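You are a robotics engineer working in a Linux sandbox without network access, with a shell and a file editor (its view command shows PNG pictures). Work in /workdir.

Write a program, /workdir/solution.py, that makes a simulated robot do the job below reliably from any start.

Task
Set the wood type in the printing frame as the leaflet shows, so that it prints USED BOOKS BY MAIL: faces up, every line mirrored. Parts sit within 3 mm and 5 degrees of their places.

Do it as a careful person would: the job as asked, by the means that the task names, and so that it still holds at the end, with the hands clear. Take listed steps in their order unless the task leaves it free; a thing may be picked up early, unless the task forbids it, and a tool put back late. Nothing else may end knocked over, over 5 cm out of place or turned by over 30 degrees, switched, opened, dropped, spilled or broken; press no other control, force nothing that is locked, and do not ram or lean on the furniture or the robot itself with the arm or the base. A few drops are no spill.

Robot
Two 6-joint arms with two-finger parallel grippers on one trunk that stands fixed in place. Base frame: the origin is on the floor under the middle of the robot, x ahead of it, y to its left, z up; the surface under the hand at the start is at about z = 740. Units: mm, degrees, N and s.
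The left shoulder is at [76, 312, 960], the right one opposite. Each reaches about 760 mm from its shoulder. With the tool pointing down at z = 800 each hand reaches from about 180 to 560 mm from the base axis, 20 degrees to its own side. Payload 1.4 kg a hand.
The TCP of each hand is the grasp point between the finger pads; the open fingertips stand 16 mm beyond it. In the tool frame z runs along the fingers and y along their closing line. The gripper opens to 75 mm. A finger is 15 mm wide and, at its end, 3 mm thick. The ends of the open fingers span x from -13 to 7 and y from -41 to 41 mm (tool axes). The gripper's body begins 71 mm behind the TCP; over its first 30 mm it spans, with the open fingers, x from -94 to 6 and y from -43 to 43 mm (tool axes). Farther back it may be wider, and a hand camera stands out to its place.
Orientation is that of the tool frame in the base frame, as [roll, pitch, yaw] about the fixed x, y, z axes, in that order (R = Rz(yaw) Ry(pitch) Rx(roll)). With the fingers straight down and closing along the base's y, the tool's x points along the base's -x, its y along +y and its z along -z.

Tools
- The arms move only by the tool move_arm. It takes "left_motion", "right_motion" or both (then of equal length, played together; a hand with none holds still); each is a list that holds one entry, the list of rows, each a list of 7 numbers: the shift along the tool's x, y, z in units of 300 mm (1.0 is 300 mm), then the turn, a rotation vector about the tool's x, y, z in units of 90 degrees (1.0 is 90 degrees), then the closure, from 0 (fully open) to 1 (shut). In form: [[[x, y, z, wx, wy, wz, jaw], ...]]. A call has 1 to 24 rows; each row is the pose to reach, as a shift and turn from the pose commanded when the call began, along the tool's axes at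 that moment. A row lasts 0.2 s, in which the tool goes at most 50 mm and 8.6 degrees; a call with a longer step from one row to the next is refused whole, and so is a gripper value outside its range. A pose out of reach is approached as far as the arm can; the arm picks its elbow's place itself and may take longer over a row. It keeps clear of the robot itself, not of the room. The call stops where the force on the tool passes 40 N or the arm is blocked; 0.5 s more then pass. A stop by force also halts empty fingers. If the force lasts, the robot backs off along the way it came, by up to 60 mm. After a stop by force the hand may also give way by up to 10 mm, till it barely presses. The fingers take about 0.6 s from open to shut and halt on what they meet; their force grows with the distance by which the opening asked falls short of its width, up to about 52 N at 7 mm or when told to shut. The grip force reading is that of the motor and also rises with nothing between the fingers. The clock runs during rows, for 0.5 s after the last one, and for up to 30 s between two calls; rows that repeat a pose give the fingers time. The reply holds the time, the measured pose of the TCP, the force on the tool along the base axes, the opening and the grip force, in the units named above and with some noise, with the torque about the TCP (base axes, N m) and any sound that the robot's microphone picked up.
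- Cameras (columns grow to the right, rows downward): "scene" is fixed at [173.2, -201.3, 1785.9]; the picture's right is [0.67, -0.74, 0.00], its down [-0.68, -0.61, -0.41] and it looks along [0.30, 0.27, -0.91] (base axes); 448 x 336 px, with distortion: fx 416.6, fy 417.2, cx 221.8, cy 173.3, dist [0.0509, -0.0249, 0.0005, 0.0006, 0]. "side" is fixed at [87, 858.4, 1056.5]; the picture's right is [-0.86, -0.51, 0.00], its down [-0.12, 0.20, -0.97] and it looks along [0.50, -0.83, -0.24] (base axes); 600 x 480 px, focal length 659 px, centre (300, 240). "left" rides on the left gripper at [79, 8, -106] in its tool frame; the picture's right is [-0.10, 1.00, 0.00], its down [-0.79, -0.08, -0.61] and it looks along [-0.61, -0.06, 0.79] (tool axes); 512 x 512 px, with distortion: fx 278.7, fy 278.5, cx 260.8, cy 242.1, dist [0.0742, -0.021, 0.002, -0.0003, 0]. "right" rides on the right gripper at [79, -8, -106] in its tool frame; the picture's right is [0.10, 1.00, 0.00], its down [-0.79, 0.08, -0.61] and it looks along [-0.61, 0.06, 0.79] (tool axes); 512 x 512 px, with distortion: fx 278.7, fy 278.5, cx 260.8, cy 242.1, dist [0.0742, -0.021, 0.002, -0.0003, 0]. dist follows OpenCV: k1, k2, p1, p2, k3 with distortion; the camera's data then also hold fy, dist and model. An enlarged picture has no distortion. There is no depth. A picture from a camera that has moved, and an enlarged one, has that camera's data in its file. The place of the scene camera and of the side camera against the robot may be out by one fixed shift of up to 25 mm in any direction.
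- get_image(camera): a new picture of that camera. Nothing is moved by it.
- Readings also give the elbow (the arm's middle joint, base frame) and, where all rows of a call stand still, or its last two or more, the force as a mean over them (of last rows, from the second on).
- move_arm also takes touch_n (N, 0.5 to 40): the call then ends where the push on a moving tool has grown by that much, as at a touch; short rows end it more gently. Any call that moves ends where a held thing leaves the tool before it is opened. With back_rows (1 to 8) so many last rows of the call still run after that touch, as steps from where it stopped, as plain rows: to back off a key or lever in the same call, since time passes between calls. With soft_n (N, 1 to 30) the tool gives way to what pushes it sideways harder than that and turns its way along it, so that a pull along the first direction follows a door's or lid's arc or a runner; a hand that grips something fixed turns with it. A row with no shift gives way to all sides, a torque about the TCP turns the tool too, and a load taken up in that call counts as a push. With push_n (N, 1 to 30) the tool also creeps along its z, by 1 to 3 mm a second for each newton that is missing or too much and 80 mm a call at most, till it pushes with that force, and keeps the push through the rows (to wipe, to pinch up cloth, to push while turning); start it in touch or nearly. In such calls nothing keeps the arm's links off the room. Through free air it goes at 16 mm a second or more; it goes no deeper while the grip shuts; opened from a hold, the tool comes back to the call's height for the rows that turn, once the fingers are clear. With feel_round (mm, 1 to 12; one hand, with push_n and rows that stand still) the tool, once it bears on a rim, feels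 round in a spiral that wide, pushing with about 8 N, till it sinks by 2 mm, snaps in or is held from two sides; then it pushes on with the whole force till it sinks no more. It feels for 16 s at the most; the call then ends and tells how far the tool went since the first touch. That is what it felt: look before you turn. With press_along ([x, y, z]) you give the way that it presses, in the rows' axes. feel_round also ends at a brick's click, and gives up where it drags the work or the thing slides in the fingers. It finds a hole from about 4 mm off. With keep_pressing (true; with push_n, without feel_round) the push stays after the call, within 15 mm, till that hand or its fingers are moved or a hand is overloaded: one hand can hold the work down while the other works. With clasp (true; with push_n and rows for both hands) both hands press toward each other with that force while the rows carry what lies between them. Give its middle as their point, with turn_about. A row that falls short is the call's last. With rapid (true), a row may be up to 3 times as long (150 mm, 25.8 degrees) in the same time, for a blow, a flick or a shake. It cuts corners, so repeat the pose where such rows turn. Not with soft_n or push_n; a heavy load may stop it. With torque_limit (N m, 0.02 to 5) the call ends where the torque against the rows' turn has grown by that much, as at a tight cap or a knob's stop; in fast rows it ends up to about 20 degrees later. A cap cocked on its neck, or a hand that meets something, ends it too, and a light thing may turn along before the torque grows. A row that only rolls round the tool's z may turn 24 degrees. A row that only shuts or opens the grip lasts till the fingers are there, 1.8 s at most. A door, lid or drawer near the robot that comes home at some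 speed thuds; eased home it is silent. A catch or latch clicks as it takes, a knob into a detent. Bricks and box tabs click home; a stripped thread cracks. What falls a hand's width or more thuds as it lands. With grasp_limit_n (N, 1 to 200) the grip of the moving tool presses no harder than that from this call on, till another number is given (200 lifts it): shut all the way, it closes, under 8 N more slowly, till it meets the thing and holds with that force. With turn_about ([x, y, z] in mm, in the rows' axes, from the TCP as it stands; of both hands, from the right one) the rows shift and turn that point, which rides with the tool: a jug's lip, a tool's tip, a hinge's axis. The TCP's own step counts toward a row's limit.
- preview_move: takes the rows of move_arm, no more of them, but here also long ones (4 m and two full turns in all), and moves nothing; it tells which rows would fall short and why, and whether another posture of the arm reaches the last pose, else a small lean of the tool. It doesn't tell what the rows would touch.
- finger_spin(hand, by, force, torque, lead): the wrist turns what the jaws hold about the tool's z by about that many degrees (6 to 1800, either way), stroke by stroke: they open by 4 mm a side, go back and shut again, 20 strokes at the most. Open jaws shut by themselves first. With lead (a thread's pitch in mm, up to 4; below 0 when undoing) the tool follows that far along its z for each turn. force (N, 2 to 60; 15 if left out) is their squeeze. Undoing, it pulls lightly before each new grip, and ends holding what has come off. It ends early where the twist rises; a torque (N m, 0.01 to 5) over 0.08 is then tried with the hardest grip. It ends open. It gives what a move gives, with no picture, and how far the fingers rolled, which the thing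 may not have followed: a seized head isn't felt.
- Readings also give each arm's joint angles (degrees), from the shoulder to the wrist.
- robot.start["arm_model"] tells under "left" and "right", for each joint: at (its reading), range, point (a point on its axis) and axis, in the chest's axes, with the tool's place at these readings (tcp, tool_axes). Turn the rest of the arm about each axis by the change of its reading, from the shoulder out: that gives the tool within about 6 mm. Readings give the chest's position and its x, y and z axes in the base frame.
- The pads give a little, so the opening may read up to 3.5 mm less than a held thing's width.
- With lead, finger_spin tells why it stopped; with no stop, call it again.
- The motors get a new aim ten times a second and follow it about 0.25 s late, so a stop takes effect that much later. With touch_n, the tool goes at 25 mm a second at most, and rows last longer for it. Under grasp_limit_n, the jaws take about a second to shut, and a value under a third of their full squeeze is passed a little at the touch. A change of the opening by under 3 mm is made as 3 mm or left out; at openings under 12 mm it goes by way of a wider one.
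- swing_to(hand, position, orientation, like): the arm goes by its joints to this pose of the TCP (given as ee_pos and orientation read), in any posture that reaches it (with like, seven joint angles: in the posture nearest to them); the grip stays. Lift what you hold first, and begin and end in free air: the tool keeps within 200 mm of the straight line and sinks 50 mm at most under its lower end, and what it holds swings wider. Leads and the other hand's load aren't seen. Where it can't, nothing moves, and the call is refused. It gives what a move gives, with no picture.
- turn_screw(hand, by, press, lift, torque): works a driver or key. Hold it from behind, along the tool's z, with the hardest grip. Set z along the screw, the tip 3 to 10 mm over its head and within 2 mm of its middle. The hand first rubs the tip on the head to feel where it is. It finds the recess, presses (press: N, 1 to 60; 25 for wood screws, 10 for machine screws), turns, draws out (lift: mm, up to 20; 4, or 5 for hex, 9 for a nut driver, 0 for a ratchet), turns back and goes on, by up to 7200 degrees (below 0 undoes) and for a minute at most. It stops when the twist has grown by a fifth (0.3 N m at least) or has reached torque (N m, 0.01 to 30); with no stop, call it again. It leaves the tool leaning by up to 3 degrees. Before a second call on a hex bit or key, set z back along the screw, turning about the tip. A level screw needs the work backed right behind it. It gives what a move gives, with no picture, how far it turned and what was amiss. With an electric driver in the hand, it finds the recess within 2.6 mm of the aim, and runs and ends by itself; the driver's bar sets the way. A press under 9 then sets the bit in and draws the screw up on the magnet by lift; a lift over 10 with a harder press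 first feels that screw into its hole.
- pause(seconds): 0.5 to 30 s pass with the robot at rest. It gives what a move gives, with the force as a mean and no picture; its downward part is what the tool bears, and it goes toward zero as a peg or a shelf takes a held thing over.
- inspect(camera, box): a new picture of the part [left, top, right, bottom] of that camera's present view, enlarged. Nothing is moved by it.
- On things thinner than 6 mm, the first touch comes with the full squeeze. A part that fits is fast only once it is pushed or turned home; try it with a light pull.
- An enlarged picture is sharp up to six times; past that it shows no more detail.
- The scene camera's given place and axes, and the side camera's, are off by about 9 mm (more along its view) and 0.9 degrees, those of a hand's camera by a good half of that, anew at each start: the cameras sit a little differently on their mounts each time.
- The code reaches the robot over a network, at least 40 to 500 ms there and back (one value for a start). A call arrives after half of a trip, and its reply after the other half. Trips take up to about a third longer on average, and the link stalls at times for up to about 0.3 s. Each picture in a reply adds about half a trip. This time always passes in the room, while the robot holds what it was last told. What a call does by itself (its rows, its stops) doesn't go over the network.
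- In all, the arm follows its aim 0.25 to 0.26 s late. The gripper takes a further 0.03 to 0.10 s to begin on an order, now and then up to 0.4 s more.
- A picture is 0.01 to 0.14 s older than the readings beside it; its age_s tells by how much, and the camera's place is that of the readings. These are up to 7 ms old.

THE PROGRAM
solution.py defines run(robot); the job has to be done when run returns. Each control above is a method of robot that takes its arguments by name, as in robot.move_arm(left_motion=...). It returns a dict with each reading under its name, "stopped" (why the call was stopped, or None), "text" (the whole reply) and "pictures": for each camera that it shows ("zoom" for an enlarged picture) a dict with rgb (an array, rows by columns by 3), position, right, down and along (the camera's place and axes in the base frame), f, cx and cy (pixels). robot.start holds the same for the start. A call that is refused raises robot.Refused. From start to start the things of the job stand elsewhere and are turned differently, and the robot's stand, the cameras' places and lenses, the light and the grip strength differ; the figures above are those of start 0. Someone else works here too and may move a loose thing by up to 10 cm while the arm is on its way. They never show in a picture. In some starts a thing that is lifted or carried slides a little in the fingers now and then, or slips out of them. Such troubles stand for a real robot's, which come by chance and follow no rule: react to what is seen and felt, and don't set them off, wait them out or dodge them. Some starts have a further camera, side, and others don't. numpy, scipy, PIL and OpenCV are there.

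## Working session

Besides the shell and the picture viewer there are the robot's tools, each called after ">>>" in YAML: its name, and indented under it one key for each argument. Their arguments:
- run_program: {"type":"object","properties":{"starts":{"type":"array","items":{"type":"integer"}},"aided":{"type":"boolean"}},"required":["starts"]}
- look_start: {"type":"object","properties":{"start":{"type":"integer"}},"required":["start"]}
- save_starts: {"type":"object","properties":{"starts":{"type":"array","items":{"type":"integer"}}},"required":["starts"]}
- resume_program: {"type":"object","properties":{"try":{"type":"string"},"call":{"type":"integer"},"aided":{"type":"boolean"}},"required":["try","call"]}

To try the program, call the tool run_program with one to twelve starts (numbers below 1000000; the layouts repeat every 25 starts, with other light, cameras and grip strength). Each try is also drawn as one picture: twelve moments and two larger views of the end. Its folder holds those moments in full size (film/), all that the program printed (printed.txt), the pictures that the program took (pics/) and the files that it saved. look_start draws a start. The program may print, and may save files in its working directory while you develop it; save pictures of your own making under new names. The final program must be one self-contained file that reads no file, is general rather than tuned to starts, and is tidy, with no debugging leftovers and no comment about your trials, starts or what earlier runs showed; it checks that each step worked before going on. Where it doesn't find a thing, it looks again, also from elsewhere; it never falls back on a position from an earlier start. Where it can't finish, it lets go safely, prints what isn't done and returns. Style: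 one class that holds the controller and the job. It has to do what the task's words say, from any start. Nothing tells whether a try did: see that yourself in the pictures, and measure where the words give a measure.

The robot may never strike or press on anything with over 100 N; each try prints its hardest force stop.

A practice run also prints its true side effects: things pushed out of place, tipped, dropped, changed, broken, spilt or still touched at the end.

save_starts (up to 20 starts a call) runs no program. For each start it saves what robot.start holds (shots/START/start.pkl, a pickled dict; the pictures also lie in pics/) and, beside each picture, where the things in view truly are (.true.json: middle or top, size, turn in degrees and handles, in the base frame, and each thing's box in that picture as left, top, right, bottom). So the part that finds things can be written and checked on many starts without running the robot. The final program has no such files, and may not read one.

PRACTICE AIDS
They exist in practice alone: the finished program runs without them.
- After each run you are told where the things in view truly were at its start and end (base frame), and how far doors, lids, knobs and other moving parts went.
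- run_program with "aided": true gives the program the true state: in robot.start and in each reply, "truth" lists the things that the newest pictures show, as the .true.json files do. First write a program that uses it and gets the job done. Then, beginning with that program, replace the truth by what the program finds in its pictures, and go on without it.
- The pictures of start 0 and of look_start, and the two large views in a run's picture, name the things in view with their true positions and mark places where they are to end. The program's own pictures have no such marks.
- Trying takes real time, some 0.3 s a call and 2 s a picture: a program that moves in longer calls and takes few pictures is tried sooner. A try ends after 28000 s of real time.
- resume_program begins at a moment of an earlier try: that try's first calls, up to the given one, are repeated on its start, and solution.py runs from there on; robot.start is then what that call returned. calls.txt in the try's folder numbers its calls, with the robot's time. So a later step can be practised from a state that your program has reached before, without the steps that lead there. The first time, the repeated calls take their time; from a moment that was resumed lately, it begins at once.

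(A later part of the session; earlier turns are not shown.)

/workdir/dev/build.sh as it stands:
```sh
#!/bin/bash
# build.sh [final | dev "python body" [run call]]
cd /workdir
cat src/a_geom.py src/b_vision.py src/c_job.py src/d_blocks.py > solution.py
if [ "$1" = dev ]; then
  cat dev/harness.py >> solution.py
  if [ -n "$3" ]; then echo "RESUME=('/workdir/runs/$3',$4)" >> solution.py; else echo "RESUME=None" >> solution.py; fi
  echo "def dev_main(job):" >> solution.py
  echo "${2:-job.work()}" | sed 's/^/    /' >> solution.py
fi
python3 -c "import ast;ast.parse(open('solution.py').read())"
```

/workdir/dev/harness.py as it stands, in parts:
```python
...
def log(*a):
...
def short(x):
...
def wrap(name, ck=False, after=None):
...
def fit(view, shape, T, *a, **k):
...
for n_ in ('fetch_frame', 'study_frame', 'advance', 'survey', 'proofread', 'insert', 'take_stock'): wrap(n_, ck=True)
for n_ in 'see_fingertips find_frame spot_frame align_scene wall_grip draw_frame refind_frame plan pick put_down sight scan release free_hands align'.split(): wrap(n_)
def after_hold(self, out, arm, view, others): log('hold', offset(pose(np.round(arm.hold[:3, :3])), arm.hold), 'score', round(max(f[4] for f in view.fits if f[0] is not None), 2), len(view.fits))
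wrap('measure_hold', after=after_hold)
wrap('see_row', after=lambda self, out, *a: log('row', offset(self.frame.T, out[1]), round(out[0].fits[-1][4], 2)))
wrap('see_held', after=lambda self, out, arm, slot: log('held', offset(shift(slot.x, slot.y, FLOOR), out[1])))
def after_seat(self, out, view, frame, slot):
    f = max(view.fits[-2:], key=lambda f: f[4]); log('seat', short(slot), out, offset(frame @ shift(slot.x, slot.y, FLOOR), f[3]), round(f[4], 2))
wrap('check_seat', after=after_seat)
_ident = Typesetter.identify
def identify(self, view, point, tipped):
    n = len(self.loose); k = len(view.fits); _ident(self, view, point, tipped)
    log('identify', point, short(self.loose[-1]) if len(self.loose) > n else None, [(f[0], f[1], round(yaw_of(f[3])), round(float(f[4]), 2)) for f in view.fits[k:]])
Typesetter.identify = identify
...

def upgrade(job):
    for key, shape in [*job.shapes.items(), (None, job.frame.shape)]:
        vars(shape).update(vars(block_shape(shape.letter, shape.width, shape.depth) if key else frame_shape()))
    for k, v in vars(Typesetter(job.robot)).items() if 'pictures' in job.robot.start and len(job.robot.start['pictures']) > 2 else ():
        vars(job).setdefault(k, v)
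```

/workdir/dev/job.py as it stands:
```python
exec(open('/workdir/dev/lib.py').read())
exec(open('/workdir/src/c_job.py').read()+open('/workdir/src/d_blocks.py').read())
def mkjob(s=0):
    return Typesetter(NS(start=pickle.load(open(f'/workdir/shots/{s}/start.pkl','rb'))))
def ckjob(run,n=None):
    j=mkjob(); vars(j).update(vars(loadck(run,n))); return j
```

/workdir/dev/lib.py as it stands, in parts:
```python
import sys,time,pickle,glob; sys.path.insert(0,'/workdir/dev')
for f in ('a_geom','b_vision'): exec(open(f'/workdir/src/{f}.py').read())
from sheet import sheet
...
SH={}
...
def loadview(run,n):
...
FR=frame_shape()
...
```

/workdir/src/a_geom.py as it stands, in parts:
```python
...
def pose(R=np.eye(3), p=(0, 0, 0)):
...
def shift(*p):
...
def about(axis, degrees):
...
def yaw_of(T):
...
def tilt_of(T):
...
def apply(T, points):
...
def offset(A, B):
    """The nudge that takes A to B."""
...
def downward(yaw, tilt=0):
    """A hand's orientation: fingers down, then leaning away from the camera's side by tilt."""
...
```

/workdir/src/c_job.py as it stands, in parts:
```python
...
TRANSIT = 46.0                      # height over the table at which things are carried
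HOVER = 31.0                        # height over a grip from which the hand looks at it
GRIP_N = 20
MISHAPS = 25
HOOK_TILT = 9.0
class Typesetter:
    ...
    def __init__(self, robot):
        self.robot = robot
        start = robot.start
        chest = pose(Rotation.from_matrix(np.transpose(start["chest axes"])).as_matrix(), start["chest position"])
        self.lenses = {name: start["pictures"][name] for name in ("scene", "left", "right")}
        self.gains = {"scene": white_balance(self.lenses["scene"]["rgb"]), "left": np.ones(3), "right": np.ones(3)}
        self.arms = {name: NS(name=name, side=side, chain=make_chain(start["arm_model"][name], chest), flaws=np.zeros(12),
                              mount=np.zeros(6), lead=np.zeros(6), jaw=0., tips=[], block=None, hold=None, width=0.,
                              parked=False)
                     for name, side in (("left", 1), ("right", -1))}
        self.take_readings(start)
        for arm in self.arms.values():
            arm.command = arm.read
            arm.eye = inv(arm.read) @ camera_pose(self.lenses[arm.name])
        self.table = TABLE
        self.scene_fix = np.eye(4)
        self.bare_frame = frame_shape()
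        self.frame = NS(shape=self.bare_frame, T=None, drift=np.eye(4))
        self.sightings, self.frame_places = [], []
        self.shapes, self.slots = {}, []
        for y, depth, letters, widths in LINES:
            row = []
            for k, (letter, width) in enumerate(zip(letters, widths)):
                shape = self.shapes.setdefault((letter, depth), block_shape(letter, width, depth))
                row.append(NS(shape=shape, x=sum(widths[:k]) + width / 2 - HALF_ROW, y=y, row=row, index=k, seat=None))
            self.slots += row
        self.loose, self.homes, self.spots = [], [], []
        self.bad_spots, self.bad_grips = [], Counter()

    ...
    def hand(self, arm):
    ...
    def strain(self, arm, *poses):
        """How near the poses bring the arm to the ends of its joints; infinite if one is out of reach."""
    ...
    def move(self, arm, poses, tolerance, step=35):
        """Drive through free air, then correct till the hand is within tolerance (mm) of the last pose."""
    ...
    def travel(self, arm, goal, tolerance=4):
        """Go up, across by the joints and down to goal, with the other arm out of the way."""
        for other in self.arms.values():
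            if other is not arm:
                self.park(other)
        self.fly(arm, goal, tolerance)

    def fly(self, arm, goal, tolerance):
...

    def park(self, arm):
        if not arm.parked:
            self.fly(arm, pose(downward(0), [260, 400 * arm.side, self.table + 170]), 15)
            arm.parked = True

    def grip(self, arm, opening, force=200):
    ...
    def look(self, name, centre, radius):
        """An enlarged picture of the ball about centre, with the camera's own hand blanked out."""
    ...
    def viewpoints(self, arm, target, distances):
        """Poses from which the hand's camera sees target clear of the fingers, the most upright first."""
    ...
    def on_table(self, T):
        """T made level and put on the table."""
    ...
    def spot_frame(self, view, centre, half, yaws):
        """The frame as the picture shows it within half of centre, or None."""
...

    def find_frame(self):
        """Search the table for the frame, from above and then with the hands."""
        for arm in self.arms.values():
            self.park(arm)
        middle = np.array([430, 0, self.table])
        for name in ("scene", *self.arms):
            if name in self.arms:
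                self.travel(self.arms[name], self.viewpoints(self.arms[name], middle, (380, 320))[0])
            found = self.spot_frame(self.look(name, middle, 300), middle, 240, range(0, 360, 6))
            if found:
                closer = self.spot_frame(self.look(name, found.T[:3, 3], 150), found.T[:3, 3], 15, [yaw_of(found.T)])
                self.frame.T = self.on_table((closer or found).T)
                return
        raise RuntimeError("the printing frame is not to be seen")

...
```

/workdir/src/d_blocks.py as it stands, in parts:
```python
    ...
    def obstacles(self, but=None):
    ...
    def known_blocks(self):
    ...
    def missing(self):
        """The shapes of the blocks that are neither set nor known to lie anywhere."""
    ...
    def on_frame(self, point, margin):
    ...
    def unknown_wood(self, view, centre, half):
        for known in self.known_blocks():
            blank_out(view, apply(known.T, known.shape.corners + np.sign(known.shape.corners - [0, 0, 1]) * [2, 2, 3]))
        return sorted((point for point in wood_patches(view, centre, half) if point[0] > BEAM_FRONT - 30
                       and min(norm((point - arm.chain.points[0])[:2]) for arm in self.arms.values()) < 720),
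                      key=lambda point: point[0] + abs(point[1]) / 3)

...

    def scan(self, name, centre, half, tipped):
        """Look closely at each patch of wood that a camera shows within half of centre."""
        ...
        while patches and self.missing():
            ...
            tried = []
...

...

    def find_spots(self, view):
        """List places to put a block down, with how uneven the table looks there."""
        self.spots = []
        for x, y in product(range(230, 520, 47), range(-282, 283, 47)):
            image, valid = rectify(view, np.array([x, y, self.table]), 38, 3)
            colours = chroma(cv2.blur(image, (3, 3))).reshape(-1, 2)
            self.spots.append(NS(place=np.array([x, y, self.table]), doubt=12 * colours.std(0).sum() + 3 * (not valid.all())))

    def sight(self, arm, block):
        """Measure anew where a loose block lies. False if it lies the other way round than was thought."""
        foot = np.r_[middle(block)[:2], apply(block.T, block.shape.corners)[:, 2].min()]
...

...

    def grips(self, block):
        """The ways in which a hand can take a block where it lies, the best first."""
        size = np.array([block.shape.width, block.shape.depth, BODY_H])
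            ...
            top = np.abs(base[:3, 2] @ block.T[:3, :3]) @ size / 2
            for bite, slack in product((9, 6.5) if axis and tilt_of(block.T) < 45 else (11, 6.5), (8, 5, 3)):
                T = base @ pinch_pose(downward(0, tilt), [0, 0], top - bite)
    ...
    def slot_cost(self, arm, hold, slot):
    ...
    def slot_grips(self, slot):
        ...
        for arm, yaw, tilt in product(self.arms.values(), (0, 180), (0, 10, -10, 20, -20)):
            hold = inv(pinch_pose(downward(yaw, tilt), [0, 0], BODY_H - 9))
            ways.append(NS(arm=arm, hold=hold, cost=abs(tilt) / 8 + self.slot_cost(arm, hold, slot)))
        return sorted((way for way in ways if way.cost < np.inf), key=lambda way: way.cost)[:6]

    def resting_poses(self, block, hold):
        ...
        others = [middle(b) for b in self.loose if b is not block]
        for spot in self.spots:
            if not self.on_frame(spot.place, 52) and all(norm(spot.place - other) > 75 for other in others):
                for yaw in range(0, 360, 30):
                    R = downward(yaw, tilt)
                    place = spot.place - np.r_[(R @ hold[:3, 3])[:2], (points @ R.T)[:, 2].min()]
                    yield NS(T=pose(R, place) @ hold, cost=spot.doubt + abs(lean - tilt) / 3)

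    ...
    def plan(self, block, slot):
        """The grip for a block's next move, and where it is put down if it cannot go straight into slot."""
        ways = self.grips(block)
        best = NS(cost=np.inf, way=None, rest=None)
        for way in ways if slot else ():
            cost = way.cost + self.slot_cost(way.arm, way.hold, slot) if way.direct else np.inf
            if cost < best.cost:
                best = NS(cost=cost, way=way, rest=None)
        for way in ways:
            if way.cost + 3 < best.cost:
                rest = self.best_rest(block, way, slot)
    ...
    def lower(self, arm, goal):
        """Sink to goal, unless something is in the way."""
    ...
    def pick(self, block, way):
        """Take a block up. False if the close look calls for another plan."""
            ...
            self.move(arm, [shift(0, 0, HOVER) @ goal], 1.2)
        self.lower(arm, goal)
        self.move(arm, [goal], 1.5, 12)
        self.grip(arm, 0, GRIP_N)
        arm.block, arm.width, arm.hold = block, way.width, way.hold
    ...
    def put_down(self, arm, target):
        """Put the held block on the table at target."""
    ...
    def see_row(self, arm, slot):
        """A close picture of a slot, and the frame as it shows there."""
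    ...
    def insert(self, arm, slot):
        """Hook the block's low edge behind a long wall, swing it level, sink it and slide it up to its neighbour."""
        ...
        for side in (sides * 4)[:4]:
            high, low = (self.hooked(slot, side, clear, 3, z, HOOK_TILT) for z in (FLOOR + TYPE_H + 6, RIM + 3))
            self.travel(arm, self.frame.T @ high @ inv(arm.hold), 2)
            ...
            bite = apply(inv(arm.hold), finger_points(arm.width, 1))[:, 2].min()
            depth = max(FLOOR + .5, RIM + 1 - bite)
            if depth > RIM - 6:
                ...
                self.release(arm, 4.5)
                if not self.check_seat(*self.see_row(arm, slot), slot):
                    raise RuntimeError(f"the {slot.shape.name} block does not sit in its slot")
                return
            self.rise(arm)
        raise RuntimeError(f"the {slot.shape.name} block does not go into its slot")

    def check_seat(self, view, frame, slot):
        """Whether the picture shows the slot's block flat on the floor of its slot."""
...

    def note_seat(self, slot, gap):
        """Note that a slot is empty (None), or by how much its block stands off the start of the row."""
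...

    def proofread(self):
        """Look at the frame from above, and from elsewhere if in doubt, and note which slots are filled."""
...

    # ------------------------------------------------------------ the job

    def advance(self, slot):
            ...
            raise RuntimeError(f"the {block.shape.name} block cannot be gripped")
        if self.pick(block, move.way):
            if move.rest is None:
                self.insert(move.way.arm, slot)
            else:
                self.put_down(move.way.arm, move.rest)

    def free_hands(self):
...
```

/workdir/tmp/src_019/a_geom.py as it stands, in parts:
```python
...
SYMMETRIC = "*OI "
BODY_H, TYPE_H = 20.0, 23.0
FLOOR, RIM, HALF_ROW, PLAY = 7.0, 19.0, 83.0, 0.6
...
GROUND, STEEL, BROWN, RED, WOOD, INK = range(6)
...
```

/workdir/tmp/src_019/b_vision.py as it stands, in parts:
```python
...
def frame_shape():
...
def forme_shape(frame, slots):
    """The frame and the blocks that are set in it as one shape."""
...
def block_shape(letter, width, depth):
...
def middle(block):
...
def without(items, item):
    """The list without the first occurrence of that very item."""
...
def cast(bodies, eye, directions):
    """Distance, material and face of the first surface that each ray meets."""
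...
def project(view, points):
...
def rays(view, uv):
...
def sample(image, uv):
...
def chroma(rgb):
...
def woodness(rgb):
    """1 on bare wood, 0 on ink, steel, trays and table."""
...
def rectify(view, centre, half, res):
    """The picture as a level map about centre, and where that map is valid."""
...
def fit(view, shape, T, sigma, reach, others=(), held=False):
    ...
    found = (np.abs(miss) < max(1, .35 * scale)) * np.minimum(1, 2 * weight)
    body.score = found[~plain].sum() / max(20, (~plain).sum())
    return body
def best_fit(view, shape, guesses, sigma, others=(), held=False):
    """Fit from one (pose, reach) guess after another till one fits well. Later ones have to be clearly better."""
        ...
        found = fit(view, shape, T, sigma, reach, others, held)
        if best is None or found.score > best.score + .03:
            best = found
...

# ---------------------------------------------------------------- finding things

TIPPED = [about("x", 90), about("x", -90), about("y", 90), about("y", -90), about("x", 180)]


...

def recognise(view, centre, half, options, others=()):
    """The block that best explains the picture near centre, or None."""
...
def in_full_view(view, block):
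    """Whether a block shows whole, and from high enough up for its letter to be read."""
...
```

View /workdir/tmp/show.png

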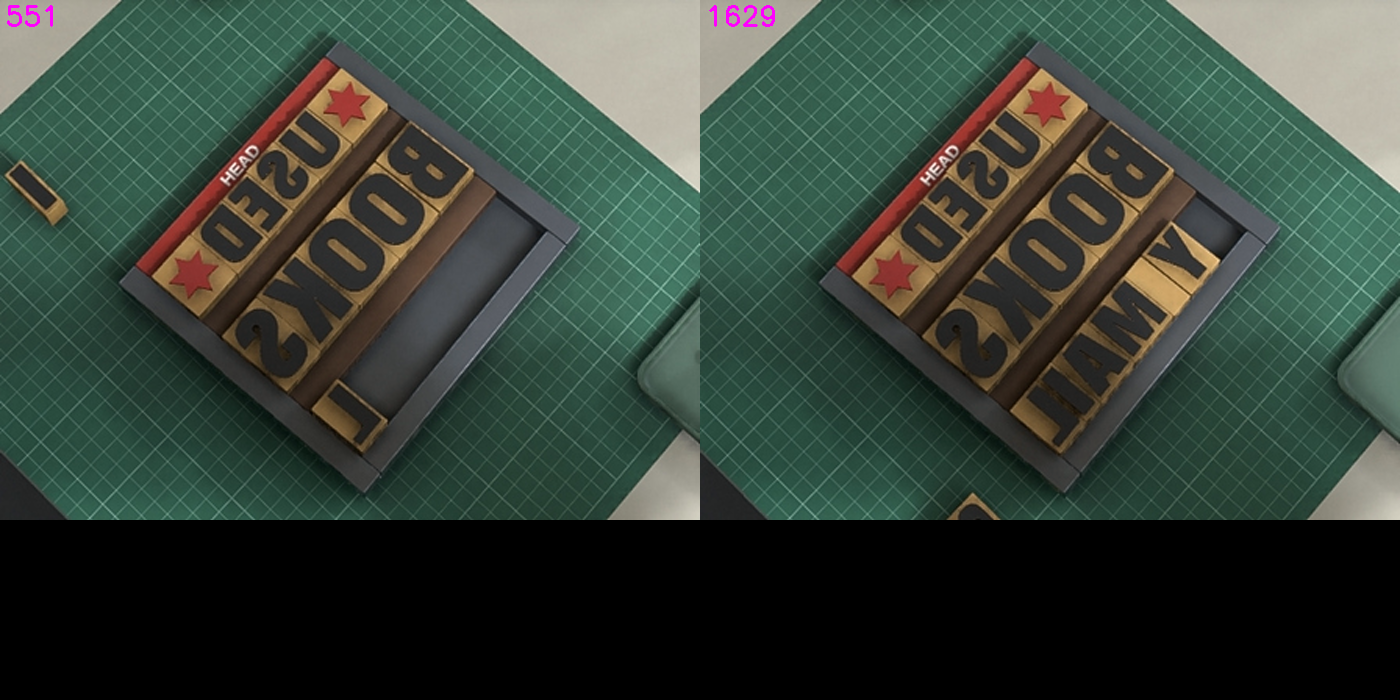

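```bash
cd /workdir && cat > dev/ed.py <<'EOF'
def sub(path, old, new, count=1):
    s=open(path).read()
    assert s.count(old)>=1, (path, old)
    if count==1: assert s.count(old)==1, ('multi', path, old)
    open(path,'w').write(s.replace(old,new))
def between(path, start, end, new):
    s=open(path).read(); i=s.index(start); j=s.index(end,i)
    open(path,'w').write(s[:i]+new+s[j:])
A,B,C,D=['/workdir/src/%s.py'%n for n in ('a_geom','b_vision','c_job','d_blocks')]
EOF
python3 - <<'EOF'
exec(open('dev/ed.py').read())
sub(B,"found[~plain].sum() / max(20, (~plain).sum())","found[~plain].sum() / max(8, (~plain).sum())")
sub(B,"found.score > best.score + .03","found.score > best.score + .05")
sub(B,"""

# ---------------------------------------------------------------- finding things
""","""

def face_match(view, block, others):
    \"\"\"How well the wood and the ink on a block's face show where they should, from 0 to 1.\"\"\"
    low, high = block.shape.low[0] + .8, block.shape.high[0] - .8
    x, y = np.meshgrid(np.linspace(low[0], high[0], 24), np.linspace(low[1], high[1], 24))
    points = apply(block.T, np.c_[x.ravel(), y.ravel(), np.full(x.size, BODY_H)])
    uv = project(view, points)
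    depth, stuff, _ = cast([block, *others], view.T[:3, 3], rays(view, uv))
    shown = (sample(view.free, uv[None])[0] > .99) & (depth > norm(points - view.T[:3, 3], axis=1) - 6)
    wood = woodness(sample(view.rgb, uv[None])[0])
    shares = [share[shown & part] for share, part in ((wood, stuff == WOOD), (1 - wood, stuff != WOOD))]
    return min([share.mean() for share in shares if len(share) > 40], default=0)


# ---------------------------------------------------------------- finding things
""")
sub(B,"""def recognise(view, centre, half, options, others=()):""","""def recognise(view, centre, half, options, others):""")

# parking helper
sub(C,"""    def park(self, arm):
        if not arm.parked:
            self.fly(arm, pose(downward(0), [260, 400 * arm.side, self.table + 170]), 15)
            arm.parked = True
""","""    def park(self, but=None):
        for arm in self.arms.values():
            if arm is not but and not arm.parked:
                self.fly(arm, pose(downward(0), [260, 400 * arm.side, self.table + 170]), 15)
                arm.parked = True
""")
sub(C,"""        for other in self.arms.values():
            if other is not arm:
                self.park(other)
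        self.fly""","""        self.park(but=arm)
        self.fly""")
import re
for p in (C,D):
    s=open(p).read()
    s=re.sub(r"( +)for arm in self.arms.values\(\):\n +self.park\(arm\)\n", r"\1self.park()\n", s)
    open(p,'w').write(s)

# keep the calibrated pose of the frame
sub(C,"""                self.frame.T = self.on_table((closer or found).T)
                return
""","""                return self.note_frame((closer or found).T)
""")
sub(C,"""    def find_frame(self):
""","""    def note_frame(self, T):
        \"\"\"Note where the frame was seen. The calibrated place is kept while the frame has not moved.\"\"\"
        T = self.on_table(T)
        kept = [place for place in self.frame_places[-1:] if (np.abs(offset(place, T)) < [4, 4, 1, 1, 1, 1]).all()]
        self.frame.T = kept[0] if kept else T

    def find_frame(self):
""")

between(D,"    def check_seat(self","    def note_seat(",'''    def seat_gap(self, view, frame, slot):
        """How far a slot's block stands off the start of its row, or None if it is not seen flat in its slot."""
        others = [NS(shape=forme_shape(self.bare_frame, without(self.slots, slot)), T=frame)]
        place = frame @ shift(slot.x, slot.y, FLOOR)
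        found = best_fit(view, slot.shape, [(place @ shift(gap, 0, 0), 2.5) for gap in (.5, 4)], [3, 1, 2, 2, 2, 2], others)
        miss = offset(place, found.T) - [2.5, 0, 0, 0, 0, 0]
        if min(found.score, face_match(view, found, others)) > .6 and (np.abs(miss) < [4.5, 1.5, 2.2, 3.5, 3.5, 3]).all():
            return max(0, 2.5 + miss[0])
        return None

''')
between(D,"    def proofread(self","    # ------------------------------------------------------------ the job",'''    def look_into(self, slot):
        """Check a slot with the hands' cameras, from one side after another."""
        self.note_seat(slot, None)
        place = apply(self.frame.T, [slot.x, slot.y, RIM])
        for arm in sorted(self.arms.values(), key=lambda arm: -arm.side * place[1]):
            for T in self.viewpoints(arm, place, (220, 260))[:1] if slot.seat is None else ():
                self.travel(arm, T, 8)
                self.note_seat(slot, self.seat_gap(*self.see_row(arm, slot), slot))

    def proofread(self):
        """Check all slots from above, and from close by those that do not look as expected."""
        self.park()
        view = self.look("scene", self.frame.T[:3, 3], 145)
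        found = self.spot_frame(view, self.frame.T[:3, 3], 15, [yaw_of(self.frame.T)])
        for slot in self.slots:
            gap = self.seat_gap(view, found.T, slot) if found else None
            if (gap is None) == (slot.seat is None):
                self.note_seat(slot, gap)
            else:
                self.look_into(slot)

''')
sub(D,"""                if not self.check_seat(*self.see_row(arm, slot), slot):
                    raise RuntimeError(f"the {slot.shape.name} block does not sit in its slot")
                return
""","""                self.note_seat(slot, self.seat_gap(*self.see_row(arm, slot), slot))
                if slot.seat is None:
                    raise RuntimeError(f"the {slot.shape.name} block is not seen to sit in its slot")
                return
""")
sub(D,"for z in (FLOOR + TYPE_H + 6, RIM + 3))","for z in (TRANSIT - 2, RIM + 3))")
sub(D,"depth = max(FLOOR + .5, RIM + 1 - bite)","depth = max(FLOOR + .5, RIM - bite)")

# identification: strict first
sub(D,"for arm in self.arms.values()) < 720)","for arm in self.arms.values()) < 680)")
between(D,"    def identify(self","    def scan(",'''    def identify(self, view, point, tipped, least):
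        """Add the block at point to the loose ones, if it is one of those missing and fits at least that well."""
        shapes = {shape.name: shape for shape in self.missing()}.values()
        options = [(shape, about("z", yaw) @ R) for shape in shapes for R in (TIPPED if tipped else [np.eye(3)])
                   for yaw in range(0, 360, 9)]
        for level in (FLOOR, RIM, FLOOR + TYPE_H) if self.on_frame(point, 10) else (2,):
            found = options and recognise(view, point + [0, 0, level], 20, options, self.obstacles())
            if (found and found.score > least and in_full_view(view, found)
                    and all(norm(middle(found) - middle(known)) > 12 for known in self.known_blocks())):
                self.loose.append(found)
                return

''')
between(D,"    def scan(self","    def find_spots(",'''    def scan(self, name, centre, half, least):
        """Look closely at the wood that a camera shows within half of centre, for upright blocks first."""
        for tipped in (False, True):
            patches = self.unknown_wood(self.look(name, centre, half), centre, half) if self.missing() else []
            while patches and self.missing():
                group = [point for point in patches if norm(point - patches[0]) < 118]
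                aim = (np.min(group, 0) + np.max(group, 0)) / 2
                view = self.look(name, aim + [0, 0, BODY_H], 95)
                tried = []
                for _ in range(14):
                    fresh = [point for point in self.unknown_wood(view, aim, 95) if norm(point - aim) < 80
                             and all(norm(point - other) > 8 for other in tried)]
                    if not fresh:
                        break
                    tried.append(fresh[0])
                    self.identify(view, fresh[0], tipped, least)
                patches = [point for point in patches[1:] if norm(point - aim) > 65]

    def survey(self):
        """Find all loose blocks: from above, then with the hands' cameras, then once more and less strictly."""
        before, self.loose = self.loose, []
        table_middle = np.array([430, 0, self.table])
        self.park()
        self.find_spots(self.look("scene", table_middle, 420))
        self.scan("scene", table_middle, 600, .78)
        for arm, (x, y) in product(self.arms.values(), ((330, 60), (560, 80), (590, 290), (560, 450), (330, 300))):
            centre = np.array([x, y * arm.side, self.table])
            for T in self.viewpoints(arm, centre, (330, 270))[:1] if self.missing() else ():
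                self.travel(arm, T, 20)
                self.scan(arm.name, centre, 190, .72)
        self.park()
        self.scan("scene", table_middle, 600, .6)
        self.homes = self.homes or [middle(block) for block in self.loose]
        for block in self.loose:
            if block.shape.letter in SYMMETRIC and tilt_of(block.T) < 45:
                earlier = [b for b in before if b.shape is block.shape and norm(middle(b) - middle(block)) < 130]
                if block.T[:3, 1] @ (earlier[0].T[:3, 1] if earlier else [1, 0, 0]) < 0:
                    block.T = block.T @ pose(about("z", 180))

''')
between(D,"    def find_spots(","    def sight(",'''    def find_spots(self, view):
        """List places to put a block down, with how uneven the table looks there."""
        self.spots = []
        for x, y in product(range(230, 520, 47), range(-282, 283, 47)):
            place = np.array([x, y, self.table])
            image, valid = rectify(view, place, 38, 3)
            colours = chroma(cv2.blur(image, (3, 3))).reshape(-1, 2)
            self.spots.append(NS(place=place, doubt=12 * colours.std(0).sum() + 3 * (not valid.all())))

''')
sub(D,"""                for yaw in range(0, 360, 30):
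                    R = downward(yaw, tilt)""","""                cost = spot.doubt + abs(lean - tilt) / 3 + 6 * any(norm(spot.place - home) < 105 for home in self.homes)
                cost += 2 * sum(norm(spot.place - bad) < 60 for bad in self.bad_spots)
                for yaw in range(0, 360, 30):
                    R = downward(yaw, tilt)""")
sub(D,"cost=spot.doubt + abs(lean - tilt) / 3)","cost=cost)")
sub(D,"""                for spot in self.spots:
                    spot.doubt += 2 * (norm(spot.place[:2] - rest.T[:2, 3]) < 60)
""","")
sub(D,"""        self.lower(arm, goal)
        block.T = self.hand(arm) @ arm.hold
""","""        self.bad_spots.append(target[:3, 3])
        self.lower(arm, goal)
        self.bad_spots.pop()
        block.T = self.hand(arm) @ arm.hold
""")

# grips: bite and failures
sub(D,'''    def grips(self, block):
        """The ways in which a hand can take a block where it lies, the best first."""''','''    def grip_key(self, shape, arm, hold):
        return shape.name, arm.name, *np.round(hold[1, :3])

    def grips(self, block, deepest):
        """The ways in which a hand can take a block, with its fingertips at most deepest under its top."""''')
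sub(D,"product((9, 6.5) if axis and tilt_of(block.T) < 45 else (11, 6.5), (8, 5, 3)):","product((min(deepest, 2 * top - 5), 9, 6.5), (8, 5, 3)):")
sub(D,"""                    for arm in self.arms.values():
                        cost = abs(tilt) / 8 + (8 - slack) / 3 + (bite < 9) + 2 * self.strain(arm, T, shift(0, 0, HOVER) @ T)
                        ways.append(NS(arm=arm, hold=inv(T) @ block.T, width=size[axis], slack=slack, cost=cost,
""","""                    hold = inv(T) @ block.T
                    for arm in self.arms.values():
                        cost = abs(tilt) / 8 + (8 - slack) / 3 + (bite < 9) + 2 * self.strain(arm, T, shift(0, 0, HOVER) @ T)
                        cost += self.bad_grips[self.grip_key(block.shape, arm, hold)]
                        ways.append(NS(arm=arm, hold=hold, width=size[axis], slack=slack, cost=cost,
""")
sub(D,"""BODY_H - 9))
            ways.append(NS(arm=arm, hold=hold, cost=abs(tilt) / 8 + self.slot_cost(arm, hold, slot)))
""","""BODY_H - BITE))
            cost = abs(tilt) / 8 + self.slot_cost(arm, hold, slot) + self.bad_grips[self.grip_key(slot.shape, arm, hold)]
            ways.append(NS(arm=arm, hold=hold, cost=cost))
""")
sub(D,"""        ways = self.grips(block)
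        best = NS(cost=np.inf, way=None, rest=None)
        for way in ways if slot else ():
""","""        best = NS(cost=np.inf, way=None, rest=None)
        for way in self.grips(block, BITE) if slot else ():
""")
sub(D,"""        for way in ways:
            if way.cost + 3 < best.cost:""","""        for way in self.grips(block, BITE + 4) if best.cost > 3 else ():
            if way.cost + 3 < best.cost:""")
sub(C,"GRIP_N = 20\n","BITE = 11.0                         # how far the fingertips reach down a block that is to be set\nGRIP_N = 20\n")
sub(D,"""        if self.pick(block, move.way):
            if move.rest is None:
                self.insert(move.way.arm, slot)
            else:
                self.put_down(move.way.arm, move.rest)
""","""        key = self.grip_key(block.shape, move.way.arm, move.way.hold)
        self.bad_grips[key] += 1
        if self.pick(block, move.way):
            if move.rest is None:
                self.insert(move.way.arm, slot)
            else:
                self.put_down(move.way.arm, move.rest)
        self.bad_grips[key] -= 1
""")
H='dev/harness.py'
between(H,"def after_seat(","_ident =",'''def after_seat(self, out, view, frame, slot):
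    f = max([f for f in view.fits[-2:] if f[0] == slot.shape.letter], key=lambda f: f[4]); log('seat', short(slot), short(out), offset(frame @ shift(slot.x, slot.y, FLOOR), f[3]), round(f[4], 2), 'face', round(FACE[0], 2))
wrap('seat_gap', after=after_seat)
_face = face_match; FACE = [0]
def face_match(*a):
    FACE[0] = _face(*a); return FACE[0]
''')
sub(H,"def identify(self, view, point, tipped):","def identify(self, view, point, tipped, least):")
sub(H,"_ident(self, view, point, tipped)","_ident(self, view, point, tipped, least)")
sub(H,"round(out[0].fits[-1][4], 2)))","round(max(f[4] for f in out[0].fits), 2), len(out[0].fits)))")
sub(H,"free_hands align'","free_hands align look_into'")
between(H,"def upgrade(job):","    for k, v in vars(Typesetter",'''def upgrade(job):
    for key, shape in job.shapes.items():
        vars(shape).update(vars(block_shape(shape.letter, shape.width, shape.depth)))
    job.bare_frame = frame_shape(); job.frame.shape = forme_shape(job.bare_frame, job.slots); vars(job.frame).setdefault('drift', np.eye(4))
    for k, v in dict(homes=[], bad_spots=[], bad_grips=Counter()).items(): vars(job).setdefault(k, v)
''')
EOF
grep -n "park\|set_type\|check_seat" src/*.py
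cat > dev/t21.py <<'EOF'
exec(open('/workdir/dev/job.py').read())
def ckbefore(run,n): return max(int(f.split('_')[-1][:-4]) for f in glob.glob(f'/workdir/runs/{run}/ck_*.pkl') if int(f.split('_')[-1][:-4])<int(n))
run=sys.argv[1]
for n in sys.argv[2:]:
    v=loadview(run,n); j=ckjob(run,ckbefore(run,n))
    for s in j.slots: s.shape=SH[s.shape.letter,s.shape.depth]
    if n=='1629': j.note_seat(j.slots[15],.2)
    j.frame.shape=forme_shape(FR,j.slots)
    t=time.time(); F=j.spot_frame(v,j.frame.T[:3,3],20,[yaw_of(j.frame.T)]); print(n,offset(j.frame.T,F.T),round(F.score,2),round(time.time()-t,1))
    for s in j.slots:
        others=[NS(shape=forme_shape(FR,without(j.slots,s)),T=F.T)]
        b=max((fit(v,s.shape,F.T@shift(s.x+g,s.y,FLOOR),[3,1,2,2,2,2],2.5,others) for g in (.5,4)),key=lambda b:b.score)
        print('  ',s.shape.name,None if s.seat is None else round(s.seat[0,3]-s.x,1),offset(F.T@shift(s.x,s.y,FLOOR),b.T),round(b.score,2),round(face_match(v,b,others),2))
EOF
python3 dev/t21.py 019_start0 551 1629
```

```text
src/c_job.py:24:                              parked=False)
src/c_job.py:101:            arm.command, arm.parked = batch[-1], False
src/c_job.py:134:        self.park(but=arm)
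src/c_job.py:146:    def park(self, but=None):
src/c_job.py:148:            if arm is not but and not arm.parked:
src/c_job.py:150:                arm.parked = True
src/c_job.py:227:        self.park()
src/c_job.py:334:        self.park()
src/d_blocks.py:61:        self.park()
src/d_blocks.py:69:        self.park()
src/d_blocks.py:379:        self.park()
src/d_blocks.py:428:            elif not arm.parked:
src/d_blocks.py:460:                        self.park()
src/d_blocks.py:471:            self.park()
551 [-1.03 -0.78  3.84 -0.31  0.29 -0.31] 0.84 2.8
   star 0.8 [0.29 0.28 0.37 0.56 0.3  0.06] 0.97 0.87
   D 0.3 [ 0.51 -0.02 -0.22  0.08  0.19 -0.07] 1.0 0.84
   E 0.5 [ 0.51 -0.1  -0.24  0.22 -0.06  0.06] 0.98 0.8
   S 0.5 [ 0.4   0.25  0.26 -0.16  0.06 -0.2 ] 0.97 0.8
   U 1.9 [ 0.13  0.14 -0.01  0.05  0.46 -0.23] 1.0 0.81
   star 0.5 [ 0.83 -0.07  0.15  0.54 -0.66 -0.06] 0.97 0.85
   large S 0.9 [ 0.61 -0.11 -0.07  0.4   0.   -0.25] 1.0 0.85
   large K 2.1 [ 0.39  0.12  0.02 -0.15 -0.19 -0.06] 1.0 0.89
   large O 0.3 [ 0.34  0.05 -0.01  0.1  -0.13 -0.08] 1.0 0.89
   large O 1.4 [ 0.26 -0.05 -0.27  0.25  0.15 -0.06] 1.0 0.85
   large B 1.1 [1.17 0.18 0.11 0.19 0.2  0.16] 1.0 0.8
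   L 0.7 [ 1.64  0.07  0.04 -0.1   0.13  0.06] 1.0 0.77
   I None [-0.24  0.   -0.05 -0.01 -0.12  0.08] 0.61 0.26
   A None [ 0.47  0.05  0.03 -0.08  0.   -0.04] 0.05 0.02
   M None [ 0.45 -0.55 -0.34  0.79 -0.01  0.02] 0.12 0.02
   blank None [ 4.16 -0.    0.02  0.    0.03 -0.  ] 0.0 0.01
   Y None [ 0.57 -0.5  -0.3   0.72  0.01  0.  ] 0.08 0.01
   B None [ 0.49 -0.43 -0.27  0.61  0.01 -0.06] 0.07 0.01
1629 [-1.6   0.29  1.88  0.12  0.78  0.02] 0.94 3.8
   star 0.2 [0.18 0.28 0.38 0.42 0.11 0.03] 0.97 0.86
   D 0.5 [ 0.4  -0.01 -0.21  0.01  0.13 -0.07] 1.0 0.83
   E 0.5 [ 0.47 -0.09 -0.23  0.16 -0.07  0.05] 1.0 0.8
   S 0.7 [ 0.39  0.27  0.28 -0.2   0.06 -0.28] 0.95 0.81
   U 0.2 [ 0.25  0.15  0.02  0.05  0.41 -0.23] 1.0 0.82
   star 1.5 [ 1.35 -0.03 -0.11  0.39 -1.14 -0.18] 0.98 0.85
   large S 0.1 [ 0.26 -0.07 -0.08  0.35  0.12 -0.33] 0.99 0.85
   large K 0.2 [ 0.28  0.1   0.09 -0.26 -0.44 -0.14] 0.99 0.89
   large O 0.3 [ 0.27  0.07  0.08  0.13 -0.21 -0.21] 0.99 0.89
   large O 0.2 [ 0.35 -0.07 -0.16  0.28 -0.03 -0.08] 0.98 0.86
   large B 1.2 [1.39 0.15 0.13 0.1  0.09 0.04] 0.99 0.8
   L 0.0 [ 0.17  0.18  0.05  0.26 -0.14 -0.08] 0.97 0.84
   I 0.1 [ 0.23  0.1  -0.03 -0.03 -0.16  0.14] 1.0 0.88
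   A 0.0 [-0.03  0.12  0.11  0.36  0.12  0.01] 0.94 0.89
   M 0.2 [ 0.12  0.1  -0.01  0.24 -0.12  0.03] 0.99 0.83
   blank 0.2 [ 3.06 -0.09 -0.15  0.12 -0.09  0.06] 0.8 0.99
   Y 1.0 [ 1.68 -0.14 -0.2   0.51 -1.1  -0.13] 0.97 0.77
   B None [-0.83 -0.43 -0.41  0.51 -0.23  0.17] 0.31 0.27
```

```bash
cd /workdir && python3 - <<'EOF'
exec(open('dev/ed.py').read())
sub(D,"if min(found.score, face_match(view, found, others)) > .6 and (np.abs(miss) < [4.5, 1.5, 2.2, 3.5, 3.5, 3]).all():",
"if found.score > .6 and (np.abs(miss) < [4.5, 1.5, 2.2, 3.5, 3.5, 3]).all() and face_match(view, found, others) > .5:")
EOF
dev/build.sh dev
```

```text
(no output)
```

>>> run_program:
  starts: [0,1,2,3]

```text
start 0: the program ran to its end; ended at 1326 s after 775 calls; force stops 0; side effects: none; picture: runs/020_start0/film.png
truly, at the start (base frame, mm): printing frame middle [530.0, 22.0, 749.0], turned 3.0 degrees; star block middle [635.0, 320.0, 756.0], turned -89.0 degrees; letter u block middle [555.0, 320.0, 756.0], turned -91.0 degrees; letter s block middle [475.0, 248.0, 756.0], turned -90.0 degrees; letter e block middle [555.0, 392.0, 756.0], turned -88.0 degrees; letter d block middle [475.0, -260.0, 756.0], turned -89.0 degrees; star block middle [635.0, -188.0, 756.0], turned -89.0 degrees; large letter b block middle [475.0, 392.0, 756.0], turned -87.0 degrees; large letter o block middle [555.0, -188.0, 756.0], turned -94.0 degrees; large letter o block middle [555.0, 248.0, 756.0], turned -95.0 degrees; large letter k block middle [475.0, -332.0, 756.0], turned -86.0 degrees; large letter s block middle [635.0, 392.0, 756.0], turned -89.0 degrees; letter b block middle [475.0, 320.0, 756.0], turned -87.0 degrees; letter y block middle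 [475.0, -188.0, 756.0], turned -92.0 degrees; blank block middle [528.0, -275.0, 754.0], turned 12.0 degrees; letter m block middle [635.0, 248.0, 756.0], turned -93.0 degrees
truly, at the end (base frame, mm): printing frame middle [365.0, 23.0, 749.0], turned 2.0 degrees; star block middle [296.0, 79.0, 758.0], turned 2.0 degrees; letter u block middle [398.0, 83.0, 758.0], turned 2.0 degrees; letter s block middle [372.0, 82.0, 758.0], turned 2.0 degrees; letter e block middle [350.0, 81.0, 758.0], turned 2.0 degrees; letter d block middle [326.0, 81.0, 758.0], turned 2.0 degrees; star block middle [429.0, 84.0, 758.0], turned 2.0 degrees; large letter b block middle [431.0, 26.0, 758.0], turned 2.0 degrees; large letter o block middle [397.0, 24.0, 758.0], turned 2.0 degrees; large letter o block middle [362.0, 23.0, 758.0], turned 2.0 degrees; large letter k block middle [328.0, 22.0, 758.0], turned 2.0 degrees; large letter s block middle [297.0, 21.0, 758.0], turned 2.0 degrees; letter b block middle [437.0, -33.0, 758.0], turned 1.0 degrees; letter y block middle [411.0, -34.0, 758.0], turned 2.0 degrees; blank block middle [390.0, -35.0, 756.0], turned 2.0 degrees; letter m block middle [366.0, -35.0, 758.0], turned 2.0 degrees
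Taking stock again: the large O block is no longer where it lay.
Taking stock again: the blank block is not seen to sit in its slot.
The type is set.
set 18 real 795 s; calls 775 ; mishaps 5

start 1: the program ran to its end; ended at 1378 s after 716 calls; force stops 0; side effects: none; picture: runs/020_start1/film.png
truly, at the start (base frame, mm): printing frame middle [520.0, 99.0, 749.0], turned 114.0 degrees; star block middle [635.0, 370.0, 756.0], turned -89.0 degrees; letter u block middle [536.0, 348.0, 756.0], turned 88.0 degrees; letter s block middle [475.0, 298.0, 756.0], turned -90.0 degrees; letter e block middle [555.0, 442.0, 756.0], turned -88.0 degrees; letter d block middle [475.0, -210.0, 756.0], turned -88.0 degrees; star block middle [635.0, -138.0, 756.0], turned -89.0 degrees; large letter b block middle [475.0, 442.0, 756.0], turned -87.0 degrees; large letter o block middle [555.0, -138.0, 756.0], turned -94.0 degrees; large letter o block middle [555.0, 298.0, 756.0], turned -95.0 degrees; large letter k block middle [475.0, -282.0, 756.0], turned -86.0 degrees; large letter s block middle [635.0, 442.0, 756.0], turned -89.0 degrees; letter b block middle [475.0, 370.0, 756.0], turned -87.0 degrees; letter y block middle [475.0, -138.0, 756.0], turned -92.0 degrees; blank block middle [555.0, -210.0, 754.0], turned -89.0 degrees; letter m block middle [635.0, 298.0, 756.0], turned -93.0 degrees
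truly, at the end (base frame, mm): printing frame middle [368.0, 59.0, 749.0], turned 114.0 degrees; star block middle [341.0, -26.0, 758.0], turned 114.0 degrees; letter u block middle [300.0, 67.0, 758.0], turned 114.0 degrees; letter s block middle [311.0, 43.0, 758.0], turned 114.0 degrees; letter e block middle [320.0, 23.0, 758.0], turned 114.0 degrees; letter d block middle [329.0, 1.0, 758.0], turned 114.0 degrees; star block middle [287.0, 94.0, 758.0], turned 114.0 degrees; large letter b block middle [340.0, 119.0, 758.0], turned 114.0 degrees; large letter o block middle [355.0, 88.0, 758.0], turned 114.0 degrees; large letter o block middle [369.0, 56.0, 758.0], turned 114.0 degrees; large letter k block middle [383.0, 25.0, 758.0], turned 114.0 degrees; large letter s block middle [396.0, -3.0, 758.0], turned 114.0 degrees; letter b block middle [393.0, 146.0, 758.0], turned 115.0 degrees; letter y block middle [403.0, 122.0, 758.0], turned 114.0 degrees; blank block middle [412.0, 104.0, 756.0], turned 114.0 degrees; letter m block middle [422.0, 81.0, 758.0], turned 114.0 degrees
Taking stock again: the left arm stopped: stopped in row 22 (left hand): the held thing left the tool; the commanded pose is now the measured one.
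The type is set.
set 18 real 802 s; calls 716 ; mishaps 3

start 2: the program ran to its end; ended at 1426 s after 812 calls; force stops 0; side effects: none; picture: runs/020_start2/film.png
truly, at the start (base frame, mm): printing frame middle [501.0, -35.0, 749.0], turned 131.0 degrees; star block middle [635.0, 270.0, 756.0], turned -89.0 degrees; letter u block middle [555.0, 270.0, 756.0], turned -91.0 degrees; letter s block middle [475.0, 198.0, 756.0], turned -90.0 degrees; letter e block middle [555.0, 342.0, 756.0], turned -88.0 degrees; letter d block middle [475.0, -310.0, 756.0], turned -89.0 degrees; star block middle [635.0, -238.0, 756.0], turned -89.0 degrees; large letter b block middle [475.0, 342.0, 756.0], turned -87.0 degrees; large letter o block middle [555.0, -238.0, 756.0], turned -94.0 degrees; large letter o block middle [555.0, 198.0, 756.0], turned -95.0 degrees; large letter k block middle [475.0, -382.0, 756.0], turned -86.0 degrees; large letter s block middle [635.0, 342.0, 756.0], turned -89.0 degrees; letter b block middle [475.0, 270.0, 756.0], turned -87.0 degrees; letter y block middle [475.0, -238.0, 756.0], turned -92.0 degrees; blank block middle [531.0, -327.0, 754.0], turned -54.0 degrees; letter m block middle [635.0, 198.0, 756.0], turned -93.0 degrees
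truly, at the end (base frame, mm): printing frame middle [376.0, -40.0, 749.0], turned 130.0 degrees; star block middle [289.0, -27.0, 758.0], turned 130.0 degrees; letter u block middle [309.0, -51.0, 758.0], turned 131.0 degrees; letter s block middle [326.0, -71.0, 758.0], turned 130.0 degrees; letter e block middle [340.0, -88.0, 758.0], turned 130.0 degrees; letter d block middle [355.0, -106.0, 758.0], turned 130.0 degrees; star block middle [374.0, -129.0, 758.0], turned 130.0 degrees; large letter b block middle [334.0, 11.0, 758.0], turned 130.0 degrees; large letter o block middle [379.0, -42.0, 758.0], turned 130.0 degrees; large letter o block middle [356.0, -15.0, 758.0], turned 130.0 degrees; large letter k block middle [401.0, -68.0, 758.0], turned 130.0 degrees; large letter s block middle [420.0, -92.0, 758.0], turned 130.0 degrees; letter b block middle [377.0, 51.0, 758.0], turned 130.0 degrees; letter y block middle [393.0, 31.0, 758.0], turned 130.0 degrees; blank block middle [407.0, 15.0, 756.0], turned 130.0 degrees; letter m block middle [423.0, -3.0, 758.0], turned 130.0 degrees
Taking stock again: the frame is no longer where it stood.
Taking stock again: the frame is no longer where it stood.
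Taking stock again: the frame is no longer where it stood.
Taking stock again: the L block is no longer where it lay.
Taking stock again: the L block is no longer where it lay.
Taking stock again: the L block is no longer where it lay.
The type is set.
set 18 real 869 s; calls 812 ; mishaps 22

start 3: the program ran to its end; ended at 1440 s after 852 calls; force stops 5, the hardest at 40 N; side effects: none; picture: runs/020_start3/film.png
truly, at the start (base frame, mm): printing frame middle [518.0, 66.0, 749.0], turned 64.0 degrees; star block middle [631.0, 371.0, 756.0], turned -88.0 degrees; letter u block middle [535.0, 397.0, 756.0], turned -9.0 degrees; letter s block middle [472.0, 297.0, 756.0], turned -90.0 degrees; letter e block middle [550.0, 442.0, 756.0], turned -87.0 degrees; letter d block middle [475.0, -210.0, 756.0], turned -89.0 degrees; star block middle [635.0, -138.0, 756.0], turned -89.0 degrees; large letter b block middle [470.0, 441.0, 756.0], turned -86.0 degrees; large letter o block middle [555.0, -138.0, 756.0], turned -94.0 degrees; large letter o block middle [552.0, 298.0, 756.0], turned -94.0 degrees; large letter k block middle [475.0, -282.0, 756.0], turned -86.0 degrees; large letter s block middle [630.0, 443.0, 756.0], turned -88.0 degrees; letter b block middle [471.0, 369.0, 756.0], turned -87.0 degrees; letter y block middle [475.0, -138.0, 756.0], turned -92.0 degrees; blank block middle [526.0, -217.0, 754.0], turned 136.0 degrees; letter m block middle [632.0, 299.0, 756.0], turned -92.0 degrees
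truly, at the end (base frame, mm): printing frame middle [388.0, 61.0, 749.0], turned 64.0 degrees; star block middle [305.0, 27.0, 758.0], turned 64.0 degrees; letter u block middle [350.0, 119.0, 758.0], turned 64.0 degrees; letter s block middle [339.0, 95.0, 758.0], turned 64.0 degrees; letter e block middle [329.0, 75.0, 758.0], turned 64.0 degrees; letter d block middle [319.0, 53.0, 758.0], turned 64.0 degrees; star block middle [364.0, 146.0, 758.0], turned 64.0 degrees; large letter b block middle [416.0, 120.0, 758.0], turned 64.0 degrees; large letter o block middle [402.0, 90.0, 758.0], turned 64.0 degrees; large letter o block middle [386.0, 58.0, 758.0], turned 64.0 degrees; large letter k block middle [371.0, 28.0, 758.0], turned 64.0 degrees; large letter s block middle [358.0, 0.0, 758.0], turned 64.0 degrees; letter b block middle [471.0, 98.0, 758.0], turned 64.0 degrees; letter y block middle [460.0, 74.0, 758.0], turned 64.0 degrees; blank block middle [451.0, 56.0, 756.0], turned -116.0 degrees; letter m block middle [440.0, 34.0, 758.0], turned 64.0 degrees
Taking stock again: the right arm stopped: stopped in row 5 (right hand): the held thing left the tool; the commanded pose is now the measured one.
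Taking stock again: the right arm stopped: stopped in row 3 (right hand): the force on the tool passed its limit at 40 N (the readings are from after the stop); the commanded pose is now the measured one.
Taking stock again: the right arm stopped: stopped in row 1 (right hand): the held thing left the tool; the commanded pose is now the measured one.
Taking stock again: the frame is no longer where it stood.
Taking stock again: the right arm stopped: stopped in row 2 (right hand): the force on the tool passed its limit at 40 N (the readings are from after the stop); the commanded pose is now the measured one.
Taking stock again: the right arm stopped: stopped in row 3 (right hand): the force on the tool passed its limit at 40 N (the readings are from after the stop); the commanded pose is now the measured one.
Taking stock again: the right arm stopped: stopped in row 2 (right hand): the force on the tool passed its limit at 40 N (the readings are from after the stop); the commanded pose is now the measured one.
Taking stock again: the right arm stopped: stopped in row 3 (right hand): the force on the tool passed its limit at 40 N (the readings are from after the stop); the commanded pose is now the measured one.
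The type is set.
set 18 real 834 s; calls 852 ; mishaps 26
```

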